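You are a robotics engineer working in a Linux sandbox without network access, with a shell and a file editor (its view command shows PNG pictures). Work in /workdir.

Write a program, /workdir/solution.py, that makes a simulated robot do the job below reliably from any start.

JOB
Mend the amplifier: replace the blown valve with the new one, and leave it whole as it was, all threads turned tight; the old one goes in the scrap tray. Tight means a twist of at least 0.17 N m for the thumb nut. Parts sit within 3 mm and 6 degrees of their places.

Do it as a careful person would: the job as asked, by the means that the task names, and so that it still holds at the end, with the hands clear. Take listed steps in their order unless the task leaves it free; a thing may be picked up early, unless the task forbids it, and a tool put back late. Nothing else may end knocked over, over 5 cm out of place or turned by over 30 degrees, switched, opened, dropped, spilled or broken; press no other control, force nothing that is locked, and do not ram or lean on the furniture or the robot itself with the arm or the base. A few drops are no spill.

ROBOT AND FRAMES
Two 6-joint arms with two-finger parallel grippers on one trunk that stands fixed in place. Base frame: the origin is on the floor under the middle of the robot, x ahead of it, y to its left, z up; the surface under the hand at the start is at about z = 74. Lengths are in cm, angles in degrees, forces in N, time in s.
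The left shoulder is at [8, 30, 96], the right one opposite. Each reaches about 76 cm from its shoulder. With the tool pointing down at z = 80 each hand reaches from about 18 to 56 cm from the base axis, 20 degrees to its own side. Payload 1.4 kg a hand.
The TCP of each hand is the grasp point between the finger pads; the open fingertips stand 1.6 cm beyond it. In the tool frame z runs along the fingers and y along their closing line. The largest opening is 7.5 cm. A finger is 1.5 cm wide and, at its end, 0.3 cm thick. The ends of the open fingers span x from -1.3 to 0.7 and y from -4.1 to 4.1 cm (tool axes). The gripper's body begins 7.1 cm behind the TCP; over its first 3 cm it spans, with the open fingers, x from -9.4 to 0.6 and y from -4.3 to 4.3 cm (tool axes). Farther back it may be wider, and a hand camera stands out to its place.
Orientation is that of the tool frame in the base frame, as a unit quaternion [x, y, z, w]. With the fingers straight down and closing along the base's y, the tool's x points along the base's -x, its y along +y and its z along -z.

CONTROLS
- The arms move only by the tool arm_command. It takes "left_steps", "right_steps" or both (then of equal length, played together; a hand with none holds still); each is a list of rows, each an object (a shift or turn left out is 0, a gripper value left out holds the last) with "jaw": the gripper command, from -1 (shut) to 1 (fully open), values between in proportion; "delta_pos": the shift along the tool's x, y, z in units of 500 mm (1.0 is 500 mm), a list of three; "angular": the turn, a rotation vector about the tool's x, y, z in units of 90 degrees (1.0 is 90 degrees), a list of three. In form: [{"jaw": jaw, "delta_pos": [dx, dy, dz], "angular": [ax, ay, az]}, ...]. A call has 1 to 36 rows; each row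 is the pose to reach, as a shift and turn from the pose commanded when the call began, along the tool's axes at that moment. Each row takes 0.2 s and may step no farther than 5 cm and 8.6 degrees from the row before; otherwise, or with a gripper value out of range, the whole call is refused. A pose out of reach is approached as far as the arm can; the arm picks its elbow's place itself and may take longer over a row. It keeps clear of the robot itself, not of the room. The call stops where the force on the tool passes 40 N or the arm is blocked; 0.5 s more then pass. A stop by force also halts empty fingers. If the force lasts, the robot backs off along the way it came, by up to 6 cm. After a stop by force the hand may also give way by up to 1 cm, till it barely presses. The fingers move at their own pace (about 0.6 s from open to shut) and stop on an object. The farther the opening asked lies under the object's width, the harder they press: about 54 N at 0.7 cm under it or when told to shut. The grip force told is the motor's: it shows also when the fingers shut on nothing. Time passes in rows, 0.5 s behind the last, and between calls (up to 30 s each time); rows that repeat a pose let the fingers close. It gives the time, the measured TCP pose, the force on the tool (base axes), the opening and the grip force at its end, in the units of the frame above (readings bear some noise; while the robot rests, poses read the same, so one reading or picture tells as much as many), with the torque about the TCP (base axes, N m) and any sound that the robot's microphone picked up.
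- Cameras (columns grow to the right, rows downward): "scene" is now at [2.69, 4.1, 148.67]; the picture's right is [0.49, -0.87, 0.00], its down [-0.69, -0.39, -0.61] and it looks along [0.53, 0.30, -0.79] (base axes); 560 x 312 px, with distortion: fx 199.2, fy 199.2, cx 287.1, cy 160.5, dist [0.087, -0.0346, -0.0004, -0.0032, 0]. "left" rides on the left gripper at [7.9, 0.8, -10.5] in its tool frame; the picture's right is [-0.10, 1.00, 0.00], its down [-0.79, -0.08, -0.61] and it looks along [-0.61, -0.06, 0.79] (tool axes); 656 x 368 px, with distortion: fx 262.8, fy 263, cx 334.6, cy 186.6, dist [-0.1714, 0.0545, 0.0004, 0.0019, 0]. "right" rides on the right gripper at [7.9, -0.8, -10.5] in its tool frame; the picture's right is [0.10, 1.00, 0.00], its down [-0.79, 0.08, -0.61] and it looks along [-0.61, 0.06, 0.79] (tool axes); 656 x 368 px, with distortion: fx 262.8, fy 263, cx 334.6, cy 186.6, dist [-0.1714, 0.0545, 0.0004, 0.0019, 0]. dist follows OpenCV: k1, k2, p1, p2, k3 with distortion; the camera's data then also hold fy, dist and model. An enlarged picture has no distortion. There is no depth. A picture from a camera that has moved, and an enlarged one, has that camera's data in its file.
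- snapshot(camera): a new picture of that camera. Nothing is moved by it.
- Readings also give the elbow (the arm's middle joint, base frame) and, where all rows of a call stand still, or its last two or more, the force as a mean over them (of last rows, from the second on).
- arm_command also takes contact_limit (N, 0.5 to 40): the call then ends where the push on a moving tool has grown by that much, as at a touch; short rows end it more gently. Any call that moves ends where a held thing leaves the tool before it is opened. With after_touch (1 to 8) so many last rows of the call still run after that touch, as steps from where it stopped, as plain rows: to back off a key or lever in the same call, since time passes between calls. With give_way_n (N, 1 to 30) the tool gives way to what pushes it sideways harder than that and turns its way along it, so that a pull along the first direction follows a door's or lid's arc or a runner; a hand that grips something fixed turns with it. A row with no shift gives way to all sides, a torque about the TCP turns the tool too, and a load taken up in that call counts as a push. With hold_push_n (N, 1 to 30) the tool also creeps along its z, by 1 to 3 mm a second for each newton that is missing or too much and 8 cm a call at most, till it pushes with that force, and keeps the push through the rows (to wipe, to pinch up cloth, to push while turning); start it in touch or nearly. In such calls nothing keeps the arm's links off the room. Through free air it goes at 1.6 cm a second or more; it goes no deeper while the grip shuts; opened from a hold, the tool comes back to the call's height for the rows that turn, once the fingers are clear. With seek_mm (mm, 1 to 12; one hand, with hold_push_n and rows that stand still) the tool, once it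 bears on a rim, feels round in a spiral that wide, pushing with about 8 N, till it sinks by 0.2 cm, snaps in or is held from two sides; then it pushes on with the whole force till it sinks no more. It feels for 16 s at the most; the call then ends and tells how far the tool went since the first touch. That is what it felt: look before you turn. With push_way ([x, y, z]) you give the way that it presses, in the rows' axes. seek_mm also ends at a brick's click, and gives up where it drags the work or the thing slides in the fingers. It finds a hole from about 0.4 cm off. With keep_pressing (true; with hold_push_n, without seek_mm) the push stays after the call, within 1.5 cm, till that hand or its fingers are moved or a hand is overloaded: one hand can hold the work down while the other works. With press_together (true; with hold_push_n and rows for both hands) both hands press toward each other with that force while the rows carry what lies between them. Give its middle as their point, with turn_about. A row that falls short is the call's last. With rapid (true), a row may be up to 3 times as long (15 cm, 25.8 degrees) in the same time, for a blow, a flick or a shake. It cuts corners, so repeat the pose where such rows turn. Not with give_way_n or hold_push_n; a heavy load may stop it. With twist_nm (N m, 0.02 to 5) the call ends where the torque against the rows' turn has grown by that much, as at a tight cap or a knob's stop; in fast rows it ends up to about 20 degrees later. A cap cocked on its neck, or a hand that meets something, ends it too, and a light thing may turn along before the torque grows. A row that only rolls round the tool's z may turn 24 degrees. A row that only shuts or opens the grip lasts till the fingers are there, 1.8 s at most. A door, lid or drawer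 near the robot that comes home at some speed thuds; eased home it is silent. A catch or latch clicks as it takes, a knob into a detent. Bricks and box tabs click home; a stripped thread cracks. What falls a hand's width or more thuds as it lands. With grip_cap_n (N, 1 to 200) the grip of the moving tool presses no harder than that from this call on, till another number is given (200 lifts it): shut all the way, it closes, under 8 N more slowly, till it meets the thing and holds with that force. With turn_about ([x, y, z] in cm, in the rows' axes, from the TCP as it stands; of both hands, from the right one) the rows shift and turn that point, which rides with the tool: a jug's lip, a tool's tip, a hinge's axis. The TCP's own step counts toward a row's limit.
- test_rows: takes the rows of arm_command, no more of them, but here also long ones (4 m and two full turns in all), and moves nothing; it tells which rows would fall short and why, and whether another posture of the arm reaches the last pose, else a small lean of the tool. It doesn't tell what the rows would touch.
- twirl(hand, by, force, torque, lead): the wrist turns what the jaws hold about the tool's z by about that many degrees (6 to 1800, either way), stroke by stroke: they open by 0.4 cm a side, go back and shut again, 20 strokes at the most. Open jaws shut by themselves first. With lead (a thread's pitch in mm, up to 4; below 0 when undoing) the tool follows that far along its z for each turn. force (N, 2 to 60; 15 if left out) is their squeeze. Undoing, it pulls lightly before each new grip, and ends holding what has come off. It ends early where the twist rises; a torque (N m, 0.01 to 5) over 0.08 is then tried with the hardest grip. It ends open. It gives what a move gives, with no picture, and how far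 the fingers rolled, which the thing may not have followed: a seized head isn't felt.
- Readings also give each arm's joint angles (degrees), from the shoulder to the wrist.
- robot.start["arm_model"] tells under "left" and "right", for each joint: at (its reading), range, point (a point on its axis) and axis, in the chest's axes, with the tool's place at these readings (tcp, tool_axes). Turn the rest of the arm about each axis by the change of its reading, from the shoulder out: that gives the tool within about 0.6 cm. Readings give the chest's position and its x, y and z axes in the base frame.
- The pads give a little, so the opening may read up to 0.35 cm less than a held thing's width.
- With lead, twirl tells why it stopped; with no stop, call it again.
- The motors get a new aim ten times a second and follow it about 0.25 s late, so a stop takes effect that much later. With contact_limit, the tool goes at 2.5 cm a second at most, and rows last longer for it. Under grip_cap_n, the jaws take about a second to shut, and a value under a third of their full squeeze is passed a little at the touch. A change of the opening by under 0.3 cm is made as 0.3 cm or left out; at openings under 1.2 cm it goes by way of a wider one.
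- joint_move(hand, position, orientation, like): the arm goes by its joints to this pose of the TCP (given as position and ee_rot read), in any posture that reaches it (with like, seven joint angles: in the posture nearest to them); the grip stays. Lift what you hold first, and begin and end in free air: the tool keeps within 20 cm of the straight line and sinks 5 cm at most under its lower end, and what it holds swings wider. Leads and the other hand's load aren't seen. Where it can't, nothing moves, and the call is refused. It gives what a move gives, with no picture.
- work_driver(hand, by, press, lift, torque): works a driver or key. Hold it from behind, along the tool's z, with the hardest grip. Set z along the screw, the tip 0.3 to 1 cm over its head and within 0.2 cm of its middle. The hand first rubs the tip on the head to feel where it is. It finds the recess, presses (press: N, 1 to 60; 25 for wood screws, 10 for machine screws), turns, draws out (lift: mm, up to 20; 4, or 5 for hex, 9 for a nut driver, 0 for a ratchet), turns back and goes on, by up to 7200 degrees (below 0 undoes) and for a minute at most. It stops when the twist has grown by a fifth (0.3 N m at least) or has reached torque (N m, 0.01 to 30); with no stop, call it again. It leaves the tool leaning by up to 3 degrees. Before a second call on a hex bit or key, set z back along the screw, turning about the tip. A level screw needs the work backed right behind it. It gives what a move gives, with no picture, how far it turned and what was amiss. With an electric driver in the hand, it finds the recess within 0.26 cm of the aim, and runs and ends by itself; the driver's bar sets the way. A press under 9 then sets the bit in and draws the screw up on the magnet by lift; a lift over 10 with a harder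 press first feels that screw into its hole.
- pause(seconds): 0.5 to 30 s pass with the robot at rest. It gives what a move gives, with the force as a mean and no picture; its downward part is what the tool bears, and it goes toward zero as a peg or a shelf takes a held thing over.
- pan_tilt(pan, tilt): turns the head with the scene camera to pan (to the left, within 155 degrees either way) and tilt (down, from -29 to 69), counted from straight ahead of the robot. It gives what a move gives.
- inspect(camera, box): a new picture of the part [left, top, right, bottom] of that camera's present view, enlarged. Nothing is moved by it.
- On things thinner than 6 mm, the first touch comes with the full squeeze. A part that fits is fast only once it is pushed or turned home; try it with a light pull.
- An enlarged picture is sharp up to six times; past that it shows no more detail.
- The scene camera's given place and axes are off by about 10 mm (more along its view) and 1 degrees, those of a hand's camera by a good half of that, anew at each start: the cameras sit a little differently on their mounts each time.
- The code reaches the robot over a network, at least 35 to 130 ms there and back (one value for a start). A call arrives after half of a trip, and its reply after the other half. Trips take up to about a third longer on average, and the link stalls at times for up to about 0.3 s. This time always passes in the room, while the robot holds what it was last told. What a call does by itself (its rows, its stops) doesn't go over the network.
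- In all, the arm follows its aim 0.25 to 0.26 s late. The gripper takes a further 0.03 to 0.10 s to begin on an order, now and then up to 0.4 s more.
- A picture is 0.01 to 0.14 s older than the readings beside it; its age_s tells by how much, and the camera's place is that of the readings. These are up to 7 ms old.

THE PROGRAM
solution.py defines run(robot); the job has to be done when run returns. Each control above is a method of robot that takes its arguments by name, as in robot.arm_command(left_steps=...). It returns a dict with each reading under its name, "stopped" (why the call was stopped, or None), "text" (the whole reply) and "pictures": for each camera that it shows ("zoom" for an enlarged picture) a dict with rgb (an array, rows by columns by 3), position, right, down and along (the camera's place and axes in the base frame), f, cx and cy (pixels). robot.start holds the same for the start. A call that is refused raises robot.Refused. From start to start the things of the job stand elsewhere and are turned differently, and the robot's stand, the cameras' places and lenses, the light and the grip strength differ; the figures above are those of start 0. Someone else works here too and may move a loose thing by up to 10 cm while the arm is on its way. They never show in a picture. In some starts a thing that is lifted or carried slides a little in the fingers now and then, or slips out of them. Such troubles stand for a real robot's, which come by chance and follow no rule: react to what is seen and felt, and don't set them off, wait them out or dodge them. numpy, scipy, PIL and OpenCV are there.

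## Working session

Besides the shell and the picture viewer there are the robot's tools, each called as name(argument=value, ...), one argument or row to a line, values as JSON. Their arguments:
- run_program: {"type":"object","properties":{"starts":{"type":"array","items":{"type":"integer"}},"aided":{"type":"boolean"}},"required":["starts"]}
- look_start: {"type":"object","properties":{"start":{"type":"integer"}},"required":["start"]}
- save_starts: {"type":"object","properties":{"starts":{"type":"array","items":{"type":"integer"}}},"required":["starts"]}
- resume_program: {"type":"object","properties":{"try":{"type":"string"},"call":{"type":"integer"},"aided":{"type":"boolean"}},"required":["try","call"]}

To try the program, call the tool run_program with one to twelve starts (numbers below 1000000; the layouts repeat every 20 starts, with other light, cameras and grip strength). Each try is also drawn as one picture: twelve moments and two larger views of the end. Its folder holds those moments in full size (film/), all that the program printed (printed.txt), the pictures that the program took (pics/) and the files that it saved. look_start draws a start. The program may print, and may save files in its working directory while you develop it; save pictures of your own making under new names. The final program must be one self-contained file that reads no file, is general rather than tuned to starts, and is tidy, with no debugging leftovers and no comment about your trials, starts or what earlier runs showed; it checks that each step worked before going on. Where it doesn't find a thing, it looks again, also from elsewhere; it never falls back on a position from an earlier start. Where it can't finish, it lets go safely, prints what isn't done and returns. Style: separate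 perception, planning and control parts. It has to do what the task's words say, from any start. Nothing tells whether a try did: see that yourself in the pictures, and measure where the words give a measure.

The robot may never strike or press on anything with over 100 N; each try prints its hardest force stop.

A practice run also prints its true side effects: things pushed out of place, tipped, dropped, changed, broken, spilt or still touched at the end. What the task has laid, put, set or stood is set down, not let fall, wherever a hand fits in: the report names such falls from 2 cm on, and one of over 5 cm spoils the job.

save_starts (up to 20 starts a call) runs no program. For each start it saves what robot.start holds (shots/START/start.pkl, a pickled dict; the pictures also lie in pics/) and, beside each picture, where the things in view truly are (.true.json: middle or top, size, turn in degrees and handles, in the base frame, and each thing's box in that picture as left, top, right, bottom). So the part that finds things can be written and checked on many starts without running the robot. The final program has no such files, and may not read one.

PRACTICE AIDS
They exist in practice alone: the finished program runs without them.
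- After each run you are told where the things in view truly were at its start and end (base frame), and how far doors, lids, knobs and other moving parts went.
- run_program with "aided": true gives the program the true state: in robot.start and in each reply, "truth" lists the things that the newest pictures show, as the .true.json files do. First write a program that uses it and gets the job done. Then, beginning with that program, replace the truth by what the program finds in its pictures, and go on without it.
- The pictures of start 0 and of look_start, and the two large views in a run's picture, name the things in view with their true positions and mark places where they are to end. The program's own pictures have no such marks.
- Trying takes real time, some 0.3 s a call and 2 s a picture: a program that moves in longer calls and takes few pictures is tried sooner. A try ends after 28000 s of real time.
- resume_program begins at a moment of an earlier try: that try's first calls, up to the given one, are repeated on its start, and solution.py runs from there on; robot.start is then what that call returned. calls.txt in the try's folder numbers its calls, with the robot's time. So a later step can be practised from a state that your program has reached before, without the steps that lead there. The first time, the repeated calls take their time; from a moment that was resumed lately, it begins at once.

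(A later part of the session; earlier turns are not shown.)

```bash
cd /workdir/dev; ls; wc -l p*.py; cat rp.py; cat mk.py; ls /workdir/runs | tail -20
```

```text
D1.pkl
DF.pkl
body.py
bundle.py
dbg.py
e1.py
ed.py
f1.py
fr.pkl
fr.py
fr2.py
hooks.py
k153.pkl
ld.py
lg.py
lib0.py
mk.py
mock.py
nut2.py
nut3.py
nut4.py
nut5.py
nutset.py
old
p0_geometry.py
p1_arm.py
p2_fit.py
p2b_search.py
p3_models.py
p4_calib.py
p5_control.py
p6_world.py
p7_plan.py
p8_skills.py
pl1.py
pl2.py
pl2b.py
pl3.py
poses5.pkl
rect.py
rp.py
slips.py
sm.py
st1.py
st2.py
st3.py
st4.py
st5.py
st6.py
sur.py
survey.pkl
t.py
tr.sh
v1.py
v2.py
x_body.py
x_drop.py
x_twist.py
   142 p0_geometry.py
    60 p1_arm.py
   437 p2_fit.py
   167 p2b_search.py
   131 p3_models.py
   117 p4_calib.py
   181 p5_control.py
   308 p6_world.py
   657 p7_plan.py
   807 p8_skills.py
    28 pl1.py
    26 pl2.py
    28 pl2b.py
    14 pl3.py
  3103 total
"""replay helper: J=at(run,n) -> Repair object in the state of picture n (table from step states); view(n)"""
import sys,pickle,glob,os,time
sys.path.insert(0,'/workdir/dev'); import mk
exec(mk.source()); exec(open('/workdir/dev/dbg.py').read())
_h=open('/workdir/dev/hooks.py').read(); exec('def everything'+_h.split('def everything')[1].split('RESUME, LAST')[0])
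class Fake:
    class Refused(Exception): pass
    def __init__(s,r): s.start=dict(r,pictures={})
_cache={}
def log(run):
    if run not in _cache: _cache[run]=pickle.load(open(sorted(glob.glob('/workdir/runs/%s*/log.pkl'%run))[-1],'rb'))
    return _cache[run]
def at(run,n):
    L,V,S=log(run); v=[x for x in V if x['n']<=n][-1]; J=Repair(Rig(Fake(v['readings'])))
    st=[s for s in S.values() if s[1]<=n and 'heights' in s[2]['table']]; d=dict(v['state']); d['table']=max(st,key=lambda s:s[1])[2]['table'] if st else None
    d['uncluttered']=max(st,key=lambda s:s[1])[2].get('uncluttered') if st else None
    set_state(J,d)
    w=View(dict(rgb=cv2.imdecode(v['jpg'],1),f=v['f'],cx=v['centre'][0]+.5,cy=v['centre'][1]+.5,position=[0,0,0],along=[0,0,1],right=[1,0,0]),v['pose']); w.reported=v['reported']; w.camera=v['camera']; w.joints=v['joints']; w.n=v['n']; w.truth=v['truth']
    return J,w
def shown(J,w,things=None,**k):
    W=J.world; things=W.present() if things is None else things
    return overlay(w,[(t.pose,t.solids) for t in things],W.own_bodies(w)+[(t.pose,t.solids) for t in W.present() if t not in things],text=str(w.n),**k)
#!/usr/bin/env python3
"""mk.py final | mk.py dev [last=N] [patience=N] [resume=RUN:STEP] [extra.py]"""
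import sys,pickle,zlib,base64,glob,os
os.chdir('/workdir/dev')
MODS='p0_geometry p1_arm p2_fit p3_models p2b_search p4_calib p6_world p7_plan p5_control p8_skills'.split()
def source(): return ''.join(open(m+'.py').read() for m in MODS)
if __name__=='__main__':
    s=source()
    if sys.argv[1]=='dev':
        s+=open('hooks.py').read()
        for a in sys.argv[2:]:
            if a.endswith('.py'): s+='\n'+open(a).read(); continue
            k,v=a.split('=')
            if k=='resume':
                r,st=v.split(':'); d=glob.glob('/workdir/runs/%s*'%r)[0]; S=pickle.load(open(d+'/log.pkl','rb'))[2][int(st)]
                s+='\nRESUME=%r\n'%base64.b64encode(zlib.compress(pickle.dumps(S))).decode(); print('resume',os.path.basename(d),'call',S[1])
            else: s+='\n%s=%s\n'%(k.upper(),v)
    open('../solution.py','w').write(s); exec(compile(s,'solution.py','exec'),{'__name__':'__main__'}); os.system('date')
032_start43
032_start44
032_start49
032_start54
033_start41
033_start50
033_start52
033_start53
033_start55
033_start56
033_start57
033_start59
034_start60
034_start62
034_start64
034_start66
034_start70
034_start72
034_start73
034_start78
```

```bash
cd /workdir/dev; cat p7_plan.py
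```

```text
# =============================================================================
# Planning: grasps
# =============================================================================

def pinch_at(height, heading, tilt):
    """Tool poses that pinch a thing's z axis at a height."""
    return tool_pose(np.multiply.outer(height, UP), heading, tilt) @ shift(-PINCH)


def fingertips_at(height, heading, tilt):
    """Tool poses that pinch a thing's z axis with the fingertips reaching down to a height."""
    tools = pinch_at(0.0, heading, tilt)
    tips = apply(tools, [(0.72, 0, 1.37), (-0.48, 0, 1.55)])
    return raised(tools, height - tips[..., 2].min(-1))


def backed_off(tool, distance):
    """The tool drawn back as steeply as it can be without its fingers sweeping sideways."""
    closing = tool[..., :3, 1]
    return shift(distance * unit(UP - closing[..., 2:] * closing)) @ tool


def valve_grasps():
    rings = ((5.5, np.arange(15, 106, 15)), (4.1, np.arange(45, 106, 15)), (2.1, np.arange(30, 166, 15)))
    return np.concatenate([pinch_at(height, 0, np.r_[tilts, -tilts]) for height, tilts in rings])


def all_round(heights, headings, steepest, spins):
    """Pinches of a thing's z axis at every tilt, deep and shallow, in rows of those alike but for a spin."""
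    grasps = pinch_at(*combinations(heights, headings, np.arange(-steepest, steepest + 1, 5)))
    return turn_z(np.arange(0, 360, 360 / spins)) @ np.concatenate([grasps, grasps @ shift(0, 0, -0.3)])[:, None]


@dataclass
class Handling:
    """How a part is gripped and put on the amplifier."""

    grasps: np.ndarray  # tool poses in the part's frame
    rescues: np.ndarray  # many more of them, for a part that lies badly
    width: float        # between the fingers
    force: float        # of the grip
    lift: float         # rise that frees it from the amplifier
    catches: tuple      # heights over its seat at which it may catch on the way down
    capture: float      # how far off it may be and still go on
    spins: bool = False  # its turn about its own axis does not matter
    snaps: bool = False  # it needs a firm push
    slides: float = 0.0  # below this height it may be slid about to find its way

    @property
    def opening(self):
        return self.width + 1.35


NUT_HANDLING = Handling(fingertips_at(0.35, 0, np.arange(10, 36, 5)), all_round(0.8, 0, 180, 72),
                        2.4, 30, 4.0, (1.3,), 0.12, spins=True)
CAGE_HANDLINGS = [Handling(pinch_at(11.9, *combinations((heading - 180, heading), np.arange(-30, 41, 10))),
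                           all_round(11.9, heading, 55, 2), width, 200, 13.5, (9.6, 1.6), 0.2, slides=3.0)
                  for heading, width in ((90, 4.8), (180, 1.4))]
BAR_HANDLING = Handling(fingertips_at(0.18, *combinations((0, 180), np.arange(-20, 36, 5))), all_round(0.6, 0, 55, 2),
                        1.75, 35, 5.0, (3.1, 1.8), 0.13, slides=4.0)
SHIELD_HANDLING = Handling(pinch_at(7.3, *combinations(np.arange(0, 360, 15), (10, 20, 30))),
                           all_round(6.5, 0, 120, 72), 4.05, 30, 13.0, (2.9, 1.45), 0.25, snaps=True)
VALVE_HANDLING = Handling(valve_grasps(), all_round((2.1, 4.1, 5.8), 0, 150, 72),
                          3.0, 25, 7.5, (1.35,), 0.14, spins=True, snaps=True)
HOVER = 4.5


@dataclass
class Place:
    """The poses that a thing may have somewhere, and the rise that takes it clear of there."""

    poses: np.ndarray
    lift: float = HOVER
    costs: np.ndarray = 0.0
    steepest: float = 180.0


@dataclass
class Hold:
    """A hand with one of a thing's grasps."""

    hand: str
    grasp: int


@dataclass
class Transfer:
    """The holds that take a thing from one pose to another, and what that costs."""

    holds: list
    start: np.ndarray
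    end: np.ndarray
    cost: float


def other_hand(hand):
    return HANDS[1 - HANDS.index(hand)]


def strain(margin):
    """The cost of working near the joints' limits."""
    return np.where(margin > 3, 0.012 * np.maximum(25 - margin, 0) ** 2, np.inf)


def crowding(room):
    """The cost of working near other things."""
    return np.where(room > 0.2, 8 * np.maximum(1.2 - room, 0) ** 2, np.inf)


def brink(table, points):
    """The cost of leaving a thing that can roll near the table's edge."""
    return 0.08 * np.maximum(12 - table.lookup(table.inland, points, 0), 0) ** 2


def hand_balls(opening):
    return np.vstack([finger_balls(opening), LINK_BALLS[6]])


def keep_off(radii):
    """How far the centres of balls keep from things. Fingertips may come nearer than the rest."""
    return radii - 0.35 * (radii < 0.45)


def sunk(tools, rows):
    """How much too near the table balls come that ride with the tool."""
    return TABLE + 0.2 - (tools[..., 2, :3] @ rows[:, :3].T + tools[..., 2, 3:] - keep_off(rows[:, 3])).min(-1)


# =============================================================================
# Planning: room and routes
# =============================================================================

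class Space:
    """What one arm has to keep clear of."""

    def __init__(self, world, hand, without=(), extra=()):
        self.hand, self.table, self.calibration = hand, world.table, world.calibration
        self.bodies = [(np.eye(4), TRUNK), *extra] + [
            (thing.pose, thing.bulk) for thing in world.present()
            if thing not in without and thing.carrier is not world.arms[hand]]

    def distance(self, points):
        """How far points are from things other than the table."""
        flat = points.reshape(-1, 3)
        distance = self.table.distance(flat) + 0.3
        for pose, solids in self.bodies:
            local, corners = apply(inverse(pose), flat), corners_of(solids)
            near = np.flatnonzero(((local > corners.min(0) - 11) & (local < corners.max(0) + 11)).all(1))
            for solid in solids if len(near) else ():
                distance[near] = np.minimum(distance[near], solid.distance(local[near]))
        return distance.reshape(points.shape[:-1])

    def room_at(self, joints, opening, load=np.zeros((0, 4))):
        """The arm's least clearance in each posture."""
        centres, radii = arm_balls(self.hand, joints, opening, load)
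        distance = np.minimum(self.distance(centres), centres[..., 2] - TABLE)
        return (distance - keep_off(radii)).min(-1)

    def room(self, tools, opening, load=np.zeros((0, 4))):
        return self.room_at(solve_arm(self.hand, tools)[0], opening, load)

    def room_to_work(self, tools, opening, lift):
        """The least room on the way to each tool pose and away from it."""
        passed = [backed_off(tools, back) for back in (0, 1.5, HOVER)] + [raised(tools, lift)]
        return np.min([self.room(poses, opening) for poses in passed], axis=0)

    def margin(self, tools, lift):
        passed = (tools, raised(tools, lift), backed_off(tools, min(lift, HOVER)))
        return np.min([self.calibration.margin(self.hand, poses) for poses in passed], axis=0)

    def vias(self, ends):
        """Poses to go by: above and behind both ends, and high in front of the shoulder."""
        base = arm_base(self.hand)
        outward = (ends[:, :3, 3] - base) * [1, 1, 0]
        near = [shift(rise * UP - pull * unit(outward)) @ ends
                for pull, rise in zip(*combinations((0, 7, 15), (0, 5, 11, 19))) if pull or rise]
        bearings, reach, rise, tilt = combinations(np.linspace(*bearing(outward), 3), (30, 42), (8, 18), (25, 60))
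        high = shift(base) @ turn_z(bearings) @ tool_pose(np.column_stack([reach, 0 * reach, rise]), 0, tilt)
        vias = np.concatenate([*near, ends @ shift(0, 0, -7), high])
        return vias[self.calibration.margin(self.hand, vias) > 2]

    def route(self, start, goal, opening, load, wanted):
        """Tool poses from start to goal, closer together where there is less room, or None."""
        ends = np.array([start, goal])
        joints = solve_arm(self.hand, np.concatenate([ends, self.vias(ends)]))[0]
        weighted = joints * (0.7, 0.7, 0.6, 0.4, 0.3, 0.2)
        end_room, legs = self.room_at(joints[:2], opening, load), {}

        def leg(a, b):
            count = int(np.linalg.norm(weighted[a] - weighted[b])) + 2
            postures = np.linspace(joints[a], joints[b], count)
            tools, room = arm_frames(self.hand, postures)[-1], self.room_at(postures, opening, load)
            needed = (end_room - 0.25 + 0.12 * cdist(tools[:, :3, 3], ends[:, :3, 3])).min(1)
            return (tools, room) if (room >= np.minimum(wanted, needed)).all() else None

        lengths = cdist(weighted, weighted) + 4
        for _ in range(400):
            previous = dijkstra(lengths, indices=0, return_predecessors=True)[1]
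            if previous[1] < 0:
                break
            nodes = [1]
            while nodes[0]:
                nodes.insert(0, previous[nodes[0]])
            for pair in zip(nodes, nodes[1:]):
                legs[pair] = legs.get(pair) or leg(*pair)
                if legs[pair] is None:
                    lengths[pair] = lengths[pair[::-1]] = np.inf
                    break
            else:
                return [tool for pair in zip(nodes, nodes[1:]) for tool in paced(*legs[pair])]
        return None


def paced(tools, room):
    """Every so many of a path's poses, so that each makes one row."""
    chosen, last = [], tools[0]
    for tool, following, space in zip(tools[1:], tools[2:], room[1:]):
        distance, angle = gap(last, following)
        if distance > np.clip(space, 1.5, 4.6) or angle > 7.8:
            chosen.append(tool)
            last = tool
    return chosen + [tools[-1]]


# =============================================================================
# Planning: passing a valve from hand to hand
# =============================================================================

class HandOvers:
    """Which grasps of a valve can follow each other, and where."""

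    SPINS, BACK, COST = np.arange(0, 360, 30), 6.0, 14.0

    def __init__(self, calibration, handling):
        self.calibration, self.handling = calibration, handling
        x, y, z, heading, slope = combinations((33, 41), (-12, 0, 12), (100, 109), self.SPINS, np.arange(15, 180, 30))
        middles = shift(x, y, z) @ turn_z(heading) @ turn_y(slope) @ shift(0, 0, -4)
        self.poses = middles[:, None] @ turn_z(self.SPINS)
        grasps = handling.grasps
        self.strain = {hand: np.array([self.strain_of(hand, self.poses @ grasp) for grasp in grasps]) for hand in HANDS}
        self.crowding = np.full((len(grasps), len(grasps), len(self.SPINS)), np.inf)
        heights = apply(grasps, PINCH)[:, 2]
        for a, b in np.argwhere(heights[:, None] > heights + 1.9):
            self.crowding[a, b] = crowding(self.room_between(grasps[a], turn_z(self.SPINS) @ grasps[b]) - 0.25)
            self.crowding[b, a] = np.roll(self.crowding[a, b, ::-1], 1)

    def strain_of(self, hand, tools):
        margins = [self.calibration.margin(hand, tools @ shift(0, 0, -back)) for back in (0, self.BACK)]
        return strain(np.minimum(*margins) - 3)

    def room_between(self, first, seconds):
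        """The least gap between two hands at the valve, also while either backs away."""
        rows = hand_balls(self.handling.opening - 0.5)
        rooms = []
        for back_a, back_b in ((0, 0), (2.5, 0), (0, 2.5)):
            a = apply(first @ shift(0, 0, -back_a), rows[:, :3])
            b = apply(seconds @ shift(0, 0, -back_b), rows[:, :3])
            gaps = cdist(b.reshape(-1, 3), a).reshape(len(b), len(a), len(a)) - rows[:, 3] - rows[:, 3:]
            rooms.append(gaps.min((1, 2)))
        return np.min(rooms, axis=0)

    def table(self):
        """The cost of passing between each grasp of the left hand and each of the right."""
        costs = np.full(self.crowding.shape, np.inf)
        for a, b, k in np.argwhere(np.isfinite(self.crowding)):
            both = self.strain["left"][a] + np.roll(self.strain["right"][b], -k, axis=1)
            costs[a, b, k] = np.partition(both.ravel(), 8)[8] + self.crowding[a, b, k] + self.COST
        return costs.min(2)

    def choices(self, giver, taker, in_hand):
        """The giver's poses and the taker's turns about the valve, the best first."""
        costs = self.strain_of(giver.hand, self.poses @ inverse(in_hand))[..., None] + np.stack(
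            [np.roll(self.strain[taker.hand][taker.grasp], -k, axis=1) + self.crowding[giver.grasp, taker.grasp, k]
             for k in range(len(self.SPINS))], -1)
        costs += 0.1 * (self.poses[..., 2, 3, None] - 100)
        for index in np.argsort(costs, axis=None)[:min(300, np.isfinite(costs).sum())]:
            middle, spin, k = np.unravel_index(index, costs.shape)
            yield self.poses[middle, spin], turn_z(self.SPINS[k])


# =============================================================================
# Planning: shifting a thing that lies badly
# =============================================================================

@dataclass
class Rescue:
    """A way to take a thing just as it lies. `grasp` holds once the fingers have squared it."""

    cost: float
    hand: str
    grasp: np.ndarray
    tool: np.ndarray
    opening: float


class Rescuer:
    """Finds how to take a thing that no usual grasp suits, and where to leave it handier."""

    TILTS = np.arange(-35, 76, 5)

    def __init__(self, world, thing, without=()):
        self.world, self.thing, self.handling = world, thing, thing.handling
        self.spaces = {hand: Space(world, hand, [thing, *without]) for hand in HANDS}

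    def endings(self, grasps):
        """The thing on the table for each grasp and tilt of the tool, and how far from upright that is."""
        poses = tool_pose((0, 0, 0), 0, self.TILTS) @ inverse(grasps)[:, None]
        poses = raised(poses, TABLE + 0.3 - apply(poses, corners_of(self.thing.solids))[..., 2].min(-1))
        off = np.abs(angle_between(poses[..., :3, 2], UP)[..., None] - self.thing.slopes)
        costs = np.where(off < 16, (off / 6) ** 2 + self.thing.slopes / 2, np.inf).min(-1)
        return poses, np.where(sunk(poses @ grasps[:, None], hand_balls(self.handling.opening)) < 0, costs, np.inf)

    def pinches(self, hand, skew):
        """The best few rescues by a hand whose fingers are turned by `skew` against the thing."""
        grasps, space, opening = self.handling.rescues, self.spaces[hand], self.handling.opening + 0.04 * abs(skew)
        square = self.thing.pose @ grasps
        points = square[..., :3, :3] @ PINCH + square[..., :3, 3]
        tools = shift(points) @ turn_z(skew) @ shift(-points) @ square
        rises, slants = np.maximum(sunk(tools, hand_balls(opening)) + 0.05, 0), np.abs(tools[..., 2, 1])
        shallow = np.arange(len(grasps)) >= len(grasps) / 2
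        costs = (self.endings(grasps[:, 0])[1].min(1) + 2 * shallow)[:, None] + (skew / 7) ** 2
        costs = costs + 12 * slants ** 2 + 15 * rises
        usable = np.isfinite(costs) & (slants < 0.6) & (rises < 0.55)
< truncated lines 326-411 >
...ed = Space(self.world, hand, [thing]), thing.handling.opening
        tools = np.array([backed_off(tool, back) for back in (0, 1.5, 3)])
        return next((needed + more for more in (1.0, 0.5) if space.room(tools, needed + more).min() > 0.8), needed)

    def pressing(self, part):
        """The hold, and the part's pose for it, that suit a firm push best."""
        place, grasps = self.whereabouts(part), part.handling.grasps
        place.lift = HOVER + 1
        costs, poses = np.hstack([self.options(Space(self.world, hand, [part]), part, grasps, place) for hand in HANDS])
        best = costs.argmin()
        if not np.isfinite(costs[best]):
            return None
        return Hold(HANDS[best // len(grasps)], best % len(grasps)), place.poses[int(poses[best])]

    def viewpoints(self, hand, target, distances, room, count):
        """Tool poses, as unlike each other as may be, whose camera looks down at a point."""
        heading, tilt, distance = combinations(np.arange(0, 360, 15), np.arange(-24, 46, 7), distances)
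        attitudes = tool_pose((0, 0, 0), heading, tilt)
        cameras = attitudes @ CAMERA_MOUNT[hand]
        tools = shift(target - cameras[:, :3, 3] - distance[:, None] * cameras[:, :3, 2]) @ attitudes
        costs = strain(self.calibration.margin(hand, tools) - 4) + 0.25 * distance + 6 * cameras[:, 2, 2]
        usable = np.isfinite(costs)
        usable[usable] = Space(self.world, hand).room(tools[usable], 7.5) > room
        tools, costs, chosen = tools[usable], costs[usable], []
        joints, novelty = solve_arm(hand, tools)[0], np.full(len(tools), 90.0)
        for _ in range(min(count, len(tools))):
            chosen.append(np.argmin(costs - 0.08 * novelty))
            novelty = np.minimum(novelty, np.linalg.norm(joints - joints[chosen[-1]], axis=1))
        return tools[chosen]

    def seat(self, part, steepest=41.0):
        handling = part.handling
        spins = turn_z(np.arange(0, 360, 10) if handling.spins else np.zeros(1))
        return Place(self.world.chassis.pose @ part.seat @ spins, handling.lift, steepest=steepest)

    def socket(self):
        """The new valve's seat, for any hand that can put it in."""
        return self.seat(self.world.new_valve, 76.0)

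    def whereabouts(self, thing):
        """The `Hold` that a thing is in, or the place from which it can be taken."""
        if thing.carrier in self.world.arms.values():
            return Hold(thing.carrier.hand, thing.grasp)
        handling = thing.handling
        poses = thing.pose @ turn_z(np.arange(0, 360, 5) if handling.spins else np.zeros(1))
        return Place(poses, handling.lift, steepest=41.0) if self.world.fitted(thing) else Place(poses)

    def in_tray(self):
        """A valve on the tray's floor, lying or with one end raised a little."""
        x, heading, slope, spin = combinations((-1.5, 0, 1.5), np.arange(0, 360, 20), (62, 76, 90, 104),
                                               np.arange(0, 360, 20))
        poses = shift(x, 0, 0) @ turn_z(heading) @ turn_y(slope) @ shift(0, 0, -4) @ turn_z(spin)
        corners = apply(poses, corners_of(self.world.old_valve.solids))
        room = ((6.1, 4.6) - np.abs(corners[..., :2])).min((1, 2))
        poses = self.world.tray.pose @ raised(poses, TRAY_FLOOR - corners[..., 2].min(1))
        costs = crowding(room - 0.5) + np.abs(slope - 90) / 6
        return Place(poses[np.isfinite(costs)], costs=costs[np.isfinite(costs)])

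    def options(self, space, thing, grasps, place):
        """For each grasp, the cost and the index of the pose that suits it best at a place."""
        tools, opening = place.poses @ grasps[:, None], thing.handling.opening
        tilt, slant = angle_between(tools[..., :3, 2], -UP), np.abs(tools[..., 2, 1])
        costs = place.costs + 12 * slant ** 2 + np.abs(tilt - 12) / (8 if place.steepest < 180 else 30)
        possible = (tilt < place.steepest) & (sunk(tools, LINK_BALLS[6]) < 0)
        costs[possible] += strain(space.margin(tools[possible], place.lift))
        costs[~possible] = np.inf
        totals, random = np.full(costs.shape, np.inf), np.random.default_rng(0)
        for scatter in (1, 4, 16, 64):
            order = np.argsort(costs + random.exponential(scatter, costs.shape), axis=1)
            batch = (order.argsort(axis=1) < max(40, 400 // len(grasps))) & np.isfinite(costs)
            if batch.any():
                totals[batch] = costs[batch] + crowding(space.room_to_work(tools[batch], opening, place.lift))
                costs[batch] = np.inf
            if np.isfinite(totals).any():
                break
        return totals.min(1), totals.argmin(1)

    def transfer(self, thing, goal, without=(), liked=None):
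        """The best way to take a thing from where it is to a place, or None."""
        source = self.whereabouts(thing)
        grasps, held = thing.handling.grasps.copy(), isinstance(source, Hold)
        holds = [Hold(hand, grasp) for hand in HANDS for grasp in range(len(grasps))]
        spaces = [Space(self.world, hand, (thing, *without)) for hand in HANDS]
        if held:
            grasps[source.grasp] = inverse(thing.offset)
            first = np.where([hold == source for hold in holds], 0, np.inf)
        else:
            first, starts = np.hstack([self.options(space, thing, grasps, source) for space in spaces])
            first -= [6 * (hold == liked) for hold in holds]
        last, ends = np.hstack([self.options(space, thing, grasps, goal) for space in spaces])
        between, previous = np.where(np.eye(len(holds)), 0, np.inf), None
        if thing.handling is VALVE_HANDLING and (first + last).min() > first.min() + last.min() + HandOvers.COST:
            between, previous = self.passing
        totals = first[:, None] + between + last
        a, b = np.unravel_index(totals.argmin(), totals.shape)
        if not np.isfinite(totals[a, b]):
            return None
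        chain = [b]
        while chain[0] != a:
            chain.insert(0, previous[a, chain[0]])
        start = thing.pose if held else source.poses[int(starts[a])]
        return Transfer([holds[i] for i in chain], start, goal.poses[int(ends[b])], totals[a, b])

    def rescue(self, thing):
        """A way to take a thing, unless it is in a hand, and the pose to leave it in; or None."""
        rescuer, arm = Rescuer(self.world, thing), thing.carrier
        for rescue in [Rescue(0, arm.hand, inverse(thing.offset), arm.pose, 0)] if arm else rescuer.rescues()[:12]:
            place = rescuer.place(rescue.hand, rescue.grasp)
            if len(place.poses):
                (cost,), (index,) = self.options(rescuer.spaces[rescue.hand], thing, rescue.grasp[None], place)
                if np.isfinite(cost):
                    return rescue, place.poses[index]
        return None

    def hand_over(self, thing, giver, taker):
        """The valve's pose for the giver, and the same turned for the taker's grasp."""
        grasp, opening = VALVE_HANDLING.grasps[taker.grasp], VALVE_HANDLING.opening
        giver_space, taker_space = (Space(self.world, hold.hand, [thing]) for hold in (giver, taker))
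        for pose, spin in self.hand_overs.choices(giver, taker, thing.offset):
            giving, taking = (tool @ shift(0, 0, np.array([0, -HandOvers.BACK]))
                              for tool in (pose @ inverse(thing.offset), pose @ spin @ grasp))
            if min(giver_space.room(giving, opening).min(), taker_space.room(taking, opening).min()) < 3:
                continue
            (a, radii), (b, _) = (arm_balls(hold.hand, solve_arm(hold.hand, tools[0])[0], opening - 0.5)
                                  for hold, tools in ((giver, giving), (taker, taking)))
            if (cdist(a, b) - radii - radii[:, None] - 1.5 * (np.maximum(radii, radii[:, None]) > 3.5)).min() > 0.2:
                return pose, spin
        return None

    def strokes(self, nut, hold=None):
        """The hold and the widest sweep of turns (low, high) in which a nut can be worked."""
        handling, spins, best = nut.handling, np.arange(0, 720, 5), None
        poses = self.world.chassis.pose @ nut.seat @ turn_z(spins[:72])
        for option in [hold] if hold else [Hold(hand, i) for hand in HANDS for i in range(len(handling.grasps))]:
            space, tools = Space(self.world, option.hand, [nut]), poses @ handling.grasps[option.grasp]
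            margin = space.margin(tools, 2.6)
            usable = margin > np.clip(margin.max() / 3, 3.5, 11)
            usable[usable] = space.room(tools[usable], handling.opening) > 0.2
            runs, count = ndimage.label(np.tile(usable, 2))
            for sweep in (spins[runs == label] for label in range(1, count + 1)):
                tools = self.world.chassis.pose @ nut.seat @ turn_z(sweep.mean()) @ handling.grasps[option.grasp]
                worth = min(np.ptp(sweep), 220) - 2 * angle_between(tools[:3, 2], -UP)
                if np.ptp(sweep) >= 50 and space.margin(tools, HOVER) > 3 and (best is None or worth > best[0]):
                    best = worth, option, sweep[0], sweep[-1]
        return best and best[1:]

    def fetching_arm(self):
        """Balls where an arm will be when it picks up the new valve."""
        world, valve = self.world, self.world.new_valve
        if not valve.known or valve.carrier is not None:
            return None
        parts = [*world.covers, world.old_valve]
        plan = self.transfer(valve, self.socket(), parts)
        ways = [(plan.holds[0].hand, plan.start @ VALVE_HANDLING.grasps[plan.holds[0].grasp])] if plan else [
            (rescue.hand, rescue.tool) for rescue in Rescuer(world, valve, parts).rescues()]
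        return next((Balls(*arm_balls(hand, solve_arm(hand, tool)[0], 7.5)) for hand, tool in ways), None)

    def seat_holds(self, part):
        """The costs and holds, one for a hand at most, in which a cover goes on or off its seat."""
        world, grasps = self.world, part.handling.grasps
        outer = world.covers[:world.covers.index(part) + 1]
        costs = {hand: self.options(Space(world, hand, outer), part, grasps, self.seat(part))[0] for hand in HANDS}
        return [(2 * cost.min(), Hold(hand, cost.argmin())) for hand, cost in costs.items() if np.isfinite(cost.min())]

    def holds_for(self, part):
        """The costs and holds in which a cover may be brought to the table."""
        if not self.world.fitted(part):
            return [] if part.carrier is None or part.grasp is None else [(0, Hold(part.carrier.hand, part.grasp))]
        if part in self.world.nuts:
            strokes = self.strokes(part)
            return [(0, strokes[0])] if strokes else []
        return self.seat_holds(part)

    def choose_cage_handling(self):
        """Take the cage by the ends of its handle if that is easy, or else by its sides."""
        cage, before, costs = self.world.cage, self.world.cage.handling, []
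        if cage.carrier in self.world.arms.values():
            return
        for cage.handling in CAGE_HANDLINGS:
            costs.append(min((cost for cost, _ in self.seat_holds(cage)), default=np.inf) - 7 * (cage.handling is before))
        cage.handling = CAGE_HANDLINGS[np.argmin(costs)]
        if cage.handling is not before:
            cage.bias = np.eye(4)

    def spot_for(self, part, hold, poses, taken, fetching_arm):
        """The cost and the best of some poses on the table for a cover in a hold."""
        table, seat = self.world.table, (self.world.chassis.pose @ part.seat)[:3, 3]
        space, grasp = Space(self.world, hold.hand, [part], taken), part.handling.grasps[hold.grasp]
        footprint = part.balls[part.balls[:, 2] == part.balls[0, 2]]
        room = table.lookup(table.free(), apply(poses, footprint[:, :3]), 0).min(1) - footprint[0, 3]
        poses, room = poses[room > 0.6], room[room > 0.6]
        costs = strain(space.margin(poses @ grasp, HOVER) - 3)
        poses, room, costs = (values[np.isfinite(costs)] for values in (poses, room, costs))
        centres = apply(poses, footprint[:, :3])
        room = np.minimum(room, space.distance(centres).min(1) - footprint[0, 3])
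        costs += 0.6 * np.maximum(4.5 - room, 0) ** 2 + 0.15 * np.linalg.norm(poses[:, :3, 3] - seat, axis=1)
        costs += np.abs(solve_arm(hold.hand, poses @ grasp)[0][:, 5]) / 90
        costs += brink(table, poses[:, :3, 3]) * (len(part.slopes) > 1)
        if fetching_arm:
            tops = (centres + UP * np.ptp(part.balls[:, 2])).reshape(-1, 3)
            costs += 5 * np.clip(7 - fetching_arm.distance(tops).reshape(centres.shape[:2]).min(1), 0, 5)
        place = Place(poses[room > 0.6], costs=costs[room > 0.6])
        if not len(place.poses):
            return np.inf, None
        (cost,), (index,) = self.options(space, part, grasp[None], place)
        return cost, place.poses[index]

    def allot_spots(self):
        """Choose a spot on the bare table for each cover that is not lying there yet."""
        world, table = self.world, self.world.table
        points = table.points[::2, ::2][(table.free() > 2)[::2, ::2]]
        points = points[np.linalg.norm(points - world.chassis.pose[:3, 3], axis=1) < 42]
        lattice = (shift(points)[:, None] @ turn_z(np.arange(0, 360, 15))).reshape(-1, 4, 4)
        fetching_arm, taken, self.spots = self.fetching_arm(), [], {}
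        for part in (world.cage, *world.nuts, world.shield, world.bar):
            lowest = np.inf
            for hold_cost, hold in self.holds_for(part):
                cost, pose = self.spot_for(part, hold, lattice, taken, fetching_arm)
                if hold_cost + cost < lowest:
                    lowest, self.spots[part] = hold_cost + cost, pose
            if part in self.spots:
                taken.append((self.spots[part], part.bulk))

    def spot(self, part):
        spins = turn_z(np.arange(0, 360, 15) if part.handling.spins else np.zeros(1))
        return Place(raised(self.spots[part], 0.4) @ spins) if part in self.spots else None


class HoleSearch:
    """Where a hole may be, given the tries that have missed it. A part skids a little as it lands."""

    def __init__(self, centre, capture):
        offsets = np.column_stack(combinations(*[np.linspace(-4.5, 4.5, 25) * capture] * 2))
        square = (offsets ** 2).sum(1) / capture ** 2
        self.points, self.capture, self.skid = centre + offsets, capture, np.zeros(2)
        self.belief = np.exp(-square / 2.5) + 0.05 * np.exp(-square / 12)

    def reached_from(self, starts, skid):
        distances = np.min([cdist(starts + part * skid, self.points) for part in np.linspace(0, 1, 7)], axis=0)
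        return np.exp(-(distances / self.capture) ** 4)

    def best(self):
        return self.points[np.argmax(self.reached_from(self.points, 0.7 * self.skid) @ self.belief)]

    def missed(self, start, end):
        self.belief *= 1 - 0.65 * self.reached_from(start[None], end - start)[0]
        self.skid = (self.skid + end - start) / 2
```

```bash
cd /workdir/dev; sed -n 322,414p p7_plan.py
```

```text
        shallow = np.arange(len(grasps)) >= len(grasps) / 2
        costs = (self.endings(grasps[:, 0])[1].min(1) + 2 * shallow)[:, None] + (skew / 7) ** 2
        costs = costs + 12 * slants ** 2 + 15 * rises
        usable = np.isfinite(costs) & (slants < 0.6) & (rises < 0.55)
        square, tools = (raised(poses[usable], rises[usable]) for poses in (square, tools))
        costs = costs[usable] + strain(space.margin(tools, HOVER))
        best = np.argsort(costs)[:min(600, np.isfinite(costs).sum())]
        if not len(best):
            return []
        costs = costs[best] + crowding(space.room_to_work(tools[best], opening, HOVER))
        return [Rescue(costs[i], hand, inverse(self.thing.pose) @ square[best[i]], tools[best[i]], opening)
                for i in np.argsort(costs)[:5] if np.isfinite(costs[i])]

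    def rescues(self):
        found = [one for hand in HANDS for skew in (0, -12, 12, -24, 24) for one in self.pinches(hand, skew)]
        return sorted(found, key=lambda one: one.cost)

    def place(self, hand, grasp):
        """Poses on bare table, with room around them and within easy reach of a hand."""
        table, size = self.world.table, bounding_ball(self.thing.solids)[1]
        points = table.points[::3, ::3].reshape(-1, 3)
        room = np.minimum(table.lookup(table.free(), points, 0), self.spaces[hand].distance(points + 2 * UP)) - size
        reach = np.linalg.norm((points - arm_base(hand))[:, :2], axis=1)
        costs = (0.3 * np.maximum(6 - room, 0) ** 2 + ((reach - 43) / 7) ** 2 + brink(table, points)
                 + 0.15 * np.linalg.norm(points - self.thing.middle(), axis=1))
        best = np.argsort(np.where(room > 0, costs, np.inf))[:min(60, (room > 0).sum()):3]
        (poses,), (ending_costs,) = self.endings(grasp[None])
        spot, heading, tilt = combinations(best, np.arange(0, 360, 15), np.flatnonzero(np.isfinite(ending_costs)))
        spot, tilt = spot.astype(int), tilt.astype(int)
        poses = shift(points[spot] - TABLE * UP) @ turn_z(heading) @ poses[tilt]
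        # What is still to be stood up is best left with its top toward the arm.
        away = (poses[:, :2, 2] * unit((points[spot] - arm_base(hand))[:, :2])).sum(1) * (len(self.thing.slopes) > 1)
        return Place(poses, costs=costs[spot] + ending_costs[tilt] + 6 * away)


# =============================================================================
# Planning: the moves of the job
# =============================================================================

class Planner:
    def __init__(self, world):
        self.world, self.calibration = world, world.calibration
        self.spots = {}
        for nut in world.nuts:
            nut.handling = NUT_HANDLING
        world.cage.handling, world.bar.handling, world.shield.handling = CAGE_HANDLINGS[0], BAR_HANDLING, SHIELD_HANDLING
        world.old_valve.handling = world.new_valve.handling = VALVE_HANDLING

    @cached_property
    def hand_overs(self):
        return HandOvers(self.calibration, VALVE_HANDLING)

    @cached_property
    def passing(self):
        """Cheapest costs and predecessors between all holds of a valve, the left hand's first."""
        table = self.hand_overs.table()
        none = np.full(table.shape, np.inf)
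        return dijkstra(np.block([[none, table], [table.T, none]]), return_predecessors=True)

    @staticmethod
    def rest_pose(hand):
        return shift(arm_base(hand)) @ turn_z(55 * SIDE[hand]) @ tool_pose((30, 0, 6), 0, 20)

    def space_and_load(self, arm):
        """What an arm has to keep clear of right now, and balls for what it carries."""
        space = Space(self.world, arm.hand, extra=[self.world.arm_body(self.world.arms[other_hand(arm.hand)])])
        thing = self.world.load(arm)
        if thing is None:
            return space, np.zeros((0, 4))
        return space, np.column_stack([apply(thing.offset, thing.balls[:, :3]), thing.balls[:, 3]])

    def route(self, arm, goal, opening, wanted):
        if self.calibration.margin(arm.hand, goal) < 0.5:
            return None
        space, load = self.space_and_load(arm)
        routes = (space.route(arm.pose, goal, opening, load, wanted / part) for part in (1, 2, 6))
        return next(filter(None, routes), None)

    def way_out(self, arm):
        """The nearest pose with some room, straight above or behind the hand."""
        space, load = self.space_and_load(arm)
        rises = np.arange(0, 15.0, 2)
        tools = np.concatenate([raised(arm.pose, rises), arm.pose @ shift(0, 0, -rises[:5])])
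        room = space.room(tools, arm.opening, load)
        worth = np.minimum(room, 2.5) - 0.04 * np.r_[rises, 2 * rises[:5]]
        return tools[np.argmax(np.where(self.calibration.margin(arm.hand, tools) > 0.5, worth, -np.inf))]

    def opening(self, hand, thing, tool):
        """How far to open a hand for a grasp: wider than needed where there is room."""
        space, needed = Space(self.world, hand, [thing]), thing.handling.opening
        tools = np.array([backed_off(tool, back) for back in (0, 1.5, 3)])
        return next((needed + more for more in (1.0, 0.5) if space.room(tools, needed + more).min() > 0.8), needed)
```

```bash
cd /workdir/dev; cat p2b_search.py; cat nut5.py
```

```text
# =============================================================================
# Perception: finding things on the table by their colours
# =============================================================================

def table_grid(centre, half, cell, height=TABLE):
    steps = np.arange(-round(half / cell), round(half / cell) + 1) * cell
    return np.stack(np.broadcast_arrays(centre[0] + steps[:, None], centre[1] + steps, height), -1)


def shade_and_tint(rgb, table_colour):
    """Brightness and hue of colours, measured against the table's."""
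    ratio = np.asarray(rgb, float) / table_colour
    mean = ratio.mean(-1, keepdims=True)
    return np.log(mean[..., 0] + 0.1), (ratio - mean) / (mean + 0.15)


def likeness(shade, tint, name):
    own_shade, own_tint = shade_and_tint(COLOURS[name], COLOURS["table"])
    strength = np.linalg.norm(own_tint)
    spread_shade, spread_tint = 0.2 + 0.25 * strength + 0.06 * abs(own_shade), 0.09 + 0.22 * strength
    square = ((shade - own_shade) / spread_shade) ** 2 + ((tint - own_tint) ** 2).sum(-1) / spread_tint ** 2
    return np.exp(-0.5 * square)


def commonest_grey(rgb):
    rgb = rgb[(np.abs(warmth(rgb)) < 0.3) & (rgb.mean(1) > 45)]
    if len(rgb) < 20:
        return np.array(COLOURS["table"], float)
    some = rgb[::len(rgb) // 600 + 1]
    shade, tint = shade_and_tint(some, np.median(rgb, axis=0))
    traits = np.column_stack([shade / 0.12, tint / 0.025])
    near = cdist(traits, traits) < 1
    return some[near[near.sum(1).argmax()]].mean(0)


def search(view, table, solids, attitudes, centre, radius, others=(), count=3):
    """The likeliest (score, pose) pairs for a body that rests on a table within `radius` of `centre`."""
    corners = apply(attitudes, corners_of(solids))
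    extent, height = np.linalg.norm(corners[..., :2], axis=-1).max(), corners[..., 2].max() / 2
    cell = extent / 13
    half = extent + 1.2 * height + 3 * cell
    places = table_grid(centre, radius, cell)
    pattern = view.project(table_grid(centre, half, cell, TABLE + height))[0]
    ground = table_grid(centre, cell * (len(places) // 2 + len(pattern) // 2), cell, TABLE + height)
    pixels, depth = view.project(ground)
    hidden = view.cast(pixels.reshape(-1, 2), others)[0].reshape(depth.shape) < depth + 2 * height
    known = view.contains(pixels) & (depth > 2) & ~hidden
    blur = round(max(0.5, 0.35 * cell * view.f / max(np.median(depth), 2)), 1)
    shade, tint = shade_and_tint(view.colours(pixels, blur), table.colour_in(view))
    bare = likeness(shade, tint, "table")
    evidence = {solid.colour: known * (likeness(shade, tint, solid.colour) - 0.5 * bare)
                for solid in solids if solid.weight}
    evidence["table"] = known * (bare - 0.5)
    scores = []
    for attitude in attitudes:
        names = view.cast(pattern.reshape(-1, 2), [(shift(*centre[:2], TABLE) @ attitude, solids)])[1]
        names = names.reshape(pattern.shape[:2])
        masks = {name: names == name for name in evidence}
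        masks["table"] = ndimage.binary_dilation(names != "table", iterations=3) & masks["table"]
        weights = {name: np.sqrt(mask.sum()) for name, mask in masks.items()}
        scores.append(sum(cv2.matchTemplate(evidence[name].astype(np.float32), mask.astype(np.float32), cv2.TM_CCORR)
                          / max(weights[name], 1) for name, mask in masks.items()) / sum(weights.values()))
    scores, found = np.where(table.lookup(table.beyond, places, False), -1, scores), []
    for _ in range(count):
        best, row, column = np.unravel_index(scores.argmax(), scores.shape)
        found.append((scores[best, row, column], shift(places[row, column]) @ attitudes[best]))
        alike = np.einsum("nij,ij->n", attitudes[:, :3, :3], attitudes[best, :3, :3]) > 2
        scores[alike[:, None, None] & (np.linalg.norm(places - places[row, column], axis=-1) < extent / 2)] = -1
    return found


def scan(view, table, solids, attitudes, others, count):
    """Like `search`, over all of the work area that the view shows."""
    pitch = 0.4 * (view.pose[2, 3] - TABLE)
    centres = table_grid((47, 0), 70, pitch).reshape(-1, 3) + [pitch / 2, pitch / 2, 0]
    pixels, depth = view.project(centres)
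    centres = centres[view.contains(pixels, -30) & (depth > 2) & (np.abs(centres[:, :2] - (50, 0)) < (45, 68)).all(1)]
    rough = [hit for centre in centres
             for hit in search(view, table, solids, attitudes, centre, 0.55 * pitch, others, 2)]
    found = []
    for _, guess in sorted(rough, key=lambda hit: -hit[0])[:2 * count]:
        score, pose = search(view, table, solids, attitudes, guess[:3, 3], 4, others, 1)[0]
        if all((np.array(gap(pose, other)) > (2.5, 40)).any() for _, other in found):
            found.append((score, pose))
    return sorted(found, key=lambda hit: -hit[0])[:count]


class TableMap:
    """Where the table is bare, and how high unknown things on it can be."""

    CELL, HIGHEST = 0.5, 30

    def __init__(self):
        self.points = table_grid((50, 0), 80, self.CELL)[70:270]
        self.bare = np.zeros(self.points.shape[:2], bool)
        self.beyond = np.zeros(self.bare.shape, bool)
        self.explained = np.zeros(self.bare.shape, bool)
        self.inland = np.zeros(self.bare.shape)
        self.tops = np.zeros(self.bare.shape)
        self.bound = np.full(self.bare.shape, float(self.HIGHEST))
        self.distances = np.full((*self.bare.shape, self.HIGHEST + 6), 99.0)

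    def lookup(self, values, points, outside):
        """The values of the cells under base-frame points."""
        index = np.rint((points[..., :2] - self.points[0, 0, :2]) / self.CELL).astype(int)
        inside = ((index >= 0) & (index < self.bare.shape)).all(-1)
        index = np.where(inside[..., None], index, 0)
        if values.ndim == 3:
            layer = np.clip(np.rint(points[..., 2] - TABLE), 0, values.shape[2] - 1).astype(int)
            return np.where(inside, values[index[..., 0], index[..., 1], layer], outside)
        return np.where(inside, values[index[..., 0], index[..., 1]], outside)

    def colour_in(self, view):
        """The colour that a view shows the table in."""
        if view.table_colour is None:
            points = self.points[self.bare] if self.bare.any() else table_grid((50, 0), 26, 1)
            pixels, depth = view.project(points.reshape(-1, 3)[:30000])
            view.table_colour = commonest_grey(view.colours(pixels[None], 1.5)[0][view.contains(pixels) & (depth > 2)])
        return view.table_colour

    def update(self, view, table_colour, things, hands):
        """Take in a view that shows the (pose, solids) pairs of known things and of the hands."""
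        pixels, depth = view.project(self.points)
        seen = view.contains(pixels, 2) & (depth > 2) & (np.linalg.norm(self.points - view.pose[:3, 3], axis=-1) < 130)
        known, own = np.zeros_like(seen), np.zeros_like(seen)
        known[seen] = view.cast(pixels[seen], things)[0] < np.inf
        own[seen] = view.cast(pixels[seen], hands)[0] < np.inf
        blur = round(max(0.7, 0.45 * self.CELL * view.f / np.median(depth[seen])), 1)
        shade, tint = shade_and_tint(view.colours(pixels, blur), table_colour)
        traits = np.dstack([shade, 3 * tint])
        rough = np.linalg.norm(ndimage.morphological_gradient(traits, (3, 3, 1)), axis=-1)
        plain = seen & ~known & ~own & (rough < 0.085) & (np.linalg.norm(tint, axis=-1) < 0.07)
        patches, count = ndimage.label(ndimage.binary_opening(plain, np.ones((3, 3))))
        halo, bare = ndimage.binary_dilation(known, iterations=8), np.zeros_like(seen)
        for patch in (patches == label for label in np.unique(patches[halo | self.bare]) if label):
            if patch.sum() > 60 and np.linalg.norm(np.median(tint[patch], axis=0)) < 0.03:
                bare |= patch
        bare = ndimage.binary_dilation(bare, np.ones((3, 3)))
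        explained = bare | ndimage.binary_dilation(known, iterations=5) | ndimage.binary_dilation(own, iterations=6)
        standing = ndimage.binary_opening(seen & ~explained, np.ones((3, 3)))
        self.bare |= bare
        self.explained |= explained
        eye = view.pose[:3, 3]
        for height in np.arange(0, min(self.HIGHEST, 0.7 * (eye[2] - TABLE))):
            behind = eye + (self.points + height * UP - eye) * (eye[2] - TABLE) / (eye[2] - TABLE - height)
            self.bound[self.lookup(bare, behind, False) & (self.bound > height)] = height
            standing &= ~self.lookup(explained, behind, False)
            self.tops[standing & (self.tops <= height)] = height + 1
        extent = np.zeros(self.bare.shape, np.uint8)
        if self.bare.any():
            cv2.fillConvexPoly(extent, cv2.convexHull(np.argwhere(self.bare)[:, ::-1].astype(np.int32)), 1)
        self.beyond = seen & (extent == 0) & self.bare.any()
        self.inland = ndimage.distance_transform_edt(extent, self.CELL)
        self.heights = np.minimum(self.bound, self.tops) * (self.inland > 2)
        empty = self.heights[..., None] <= np.arange(self.distances.shape[2])
        if not empty.all():
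            self.distances = ndimage.distance_transform_edt(empty, (self.CELL, self.CELL, 1))

    def free(self):
        """For each cell, how far the table is bare around it."""
        return ndimage.distance_transform_edt(self.bare, self.CELL)

    def distance(self, points):
        """How far base-frame points are from unknown things."""
        return self.lookup(self.distances, points, 99.0)
exec(open('/workdir/dev/rp.py').read())
rng=np.random.default_rng(0); rows=[]; neg=[]
for run in sys.argv[1:]:
    L,V,S=log(run)
    for v in V:
        st=v['state']['things'][1]
        if st[1] is not None or v['n']<90 or v['f']<1.5*(199 if v['camera']=='scene' else 263): continue
        J,w=at(run,v['n']); W=J.world; nut=W.nuts[0]
        ts=[t for r in L[max(v['n']-40,0):v['n']] for t in r[2].get('truth') or [] if t['name']=='guard cage' and 'centre' in t]
        if not ts: continue
        off=W.cage.pose[:3,3]-ts[-1]['centre']; off[2]=0
        tn=[t for t in w.truth or [] if t['name']=='thumb nut' and 'centre' in t and 70<t['centre'][2]<77]
        if not(tn and w.contains(w.project(tn[0]['centre']+off)[0],30)):
            if (not tn or w.camera=='scene') and rng.random()<.4: neg.append((run[-2:],w.n,W.recognise_nut(w,nut,shift(*w.on_plane(w.size/2,74.7)[:2],74),2.5) is not None))
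            continue
        t=tn[0]; g=shift(*(t['centre']+off+rng.normal(0,.6,3))[:2],74)
        p=W.recognise_nut(w,nut,g,2.5)
        f=None if p is None else W.fit_resting(w,nut,shift(*rng.normal(0,.3,2),0)@p,.6,4)
        rows.append((run[-2:],w.n,w.camera,t['tilt'],None if p is None else round(angle_between(p[:3,2],UP)),f and round(float(f.support),2),f and round(np.linalg.norm(nut.middle(f.pose)-nut.middle(p)),2)))
    _cache.clear()
print(len(rows),len(neg),[n for n in neg if n[2]])
print([r for r in rows if r[4] is None or abs(r[4]-r[3])>20])
print([r for r in rows if r[4] is not None and r[2]!='scene' and (r[5]<0.72 or r[6]>0.25)])
```

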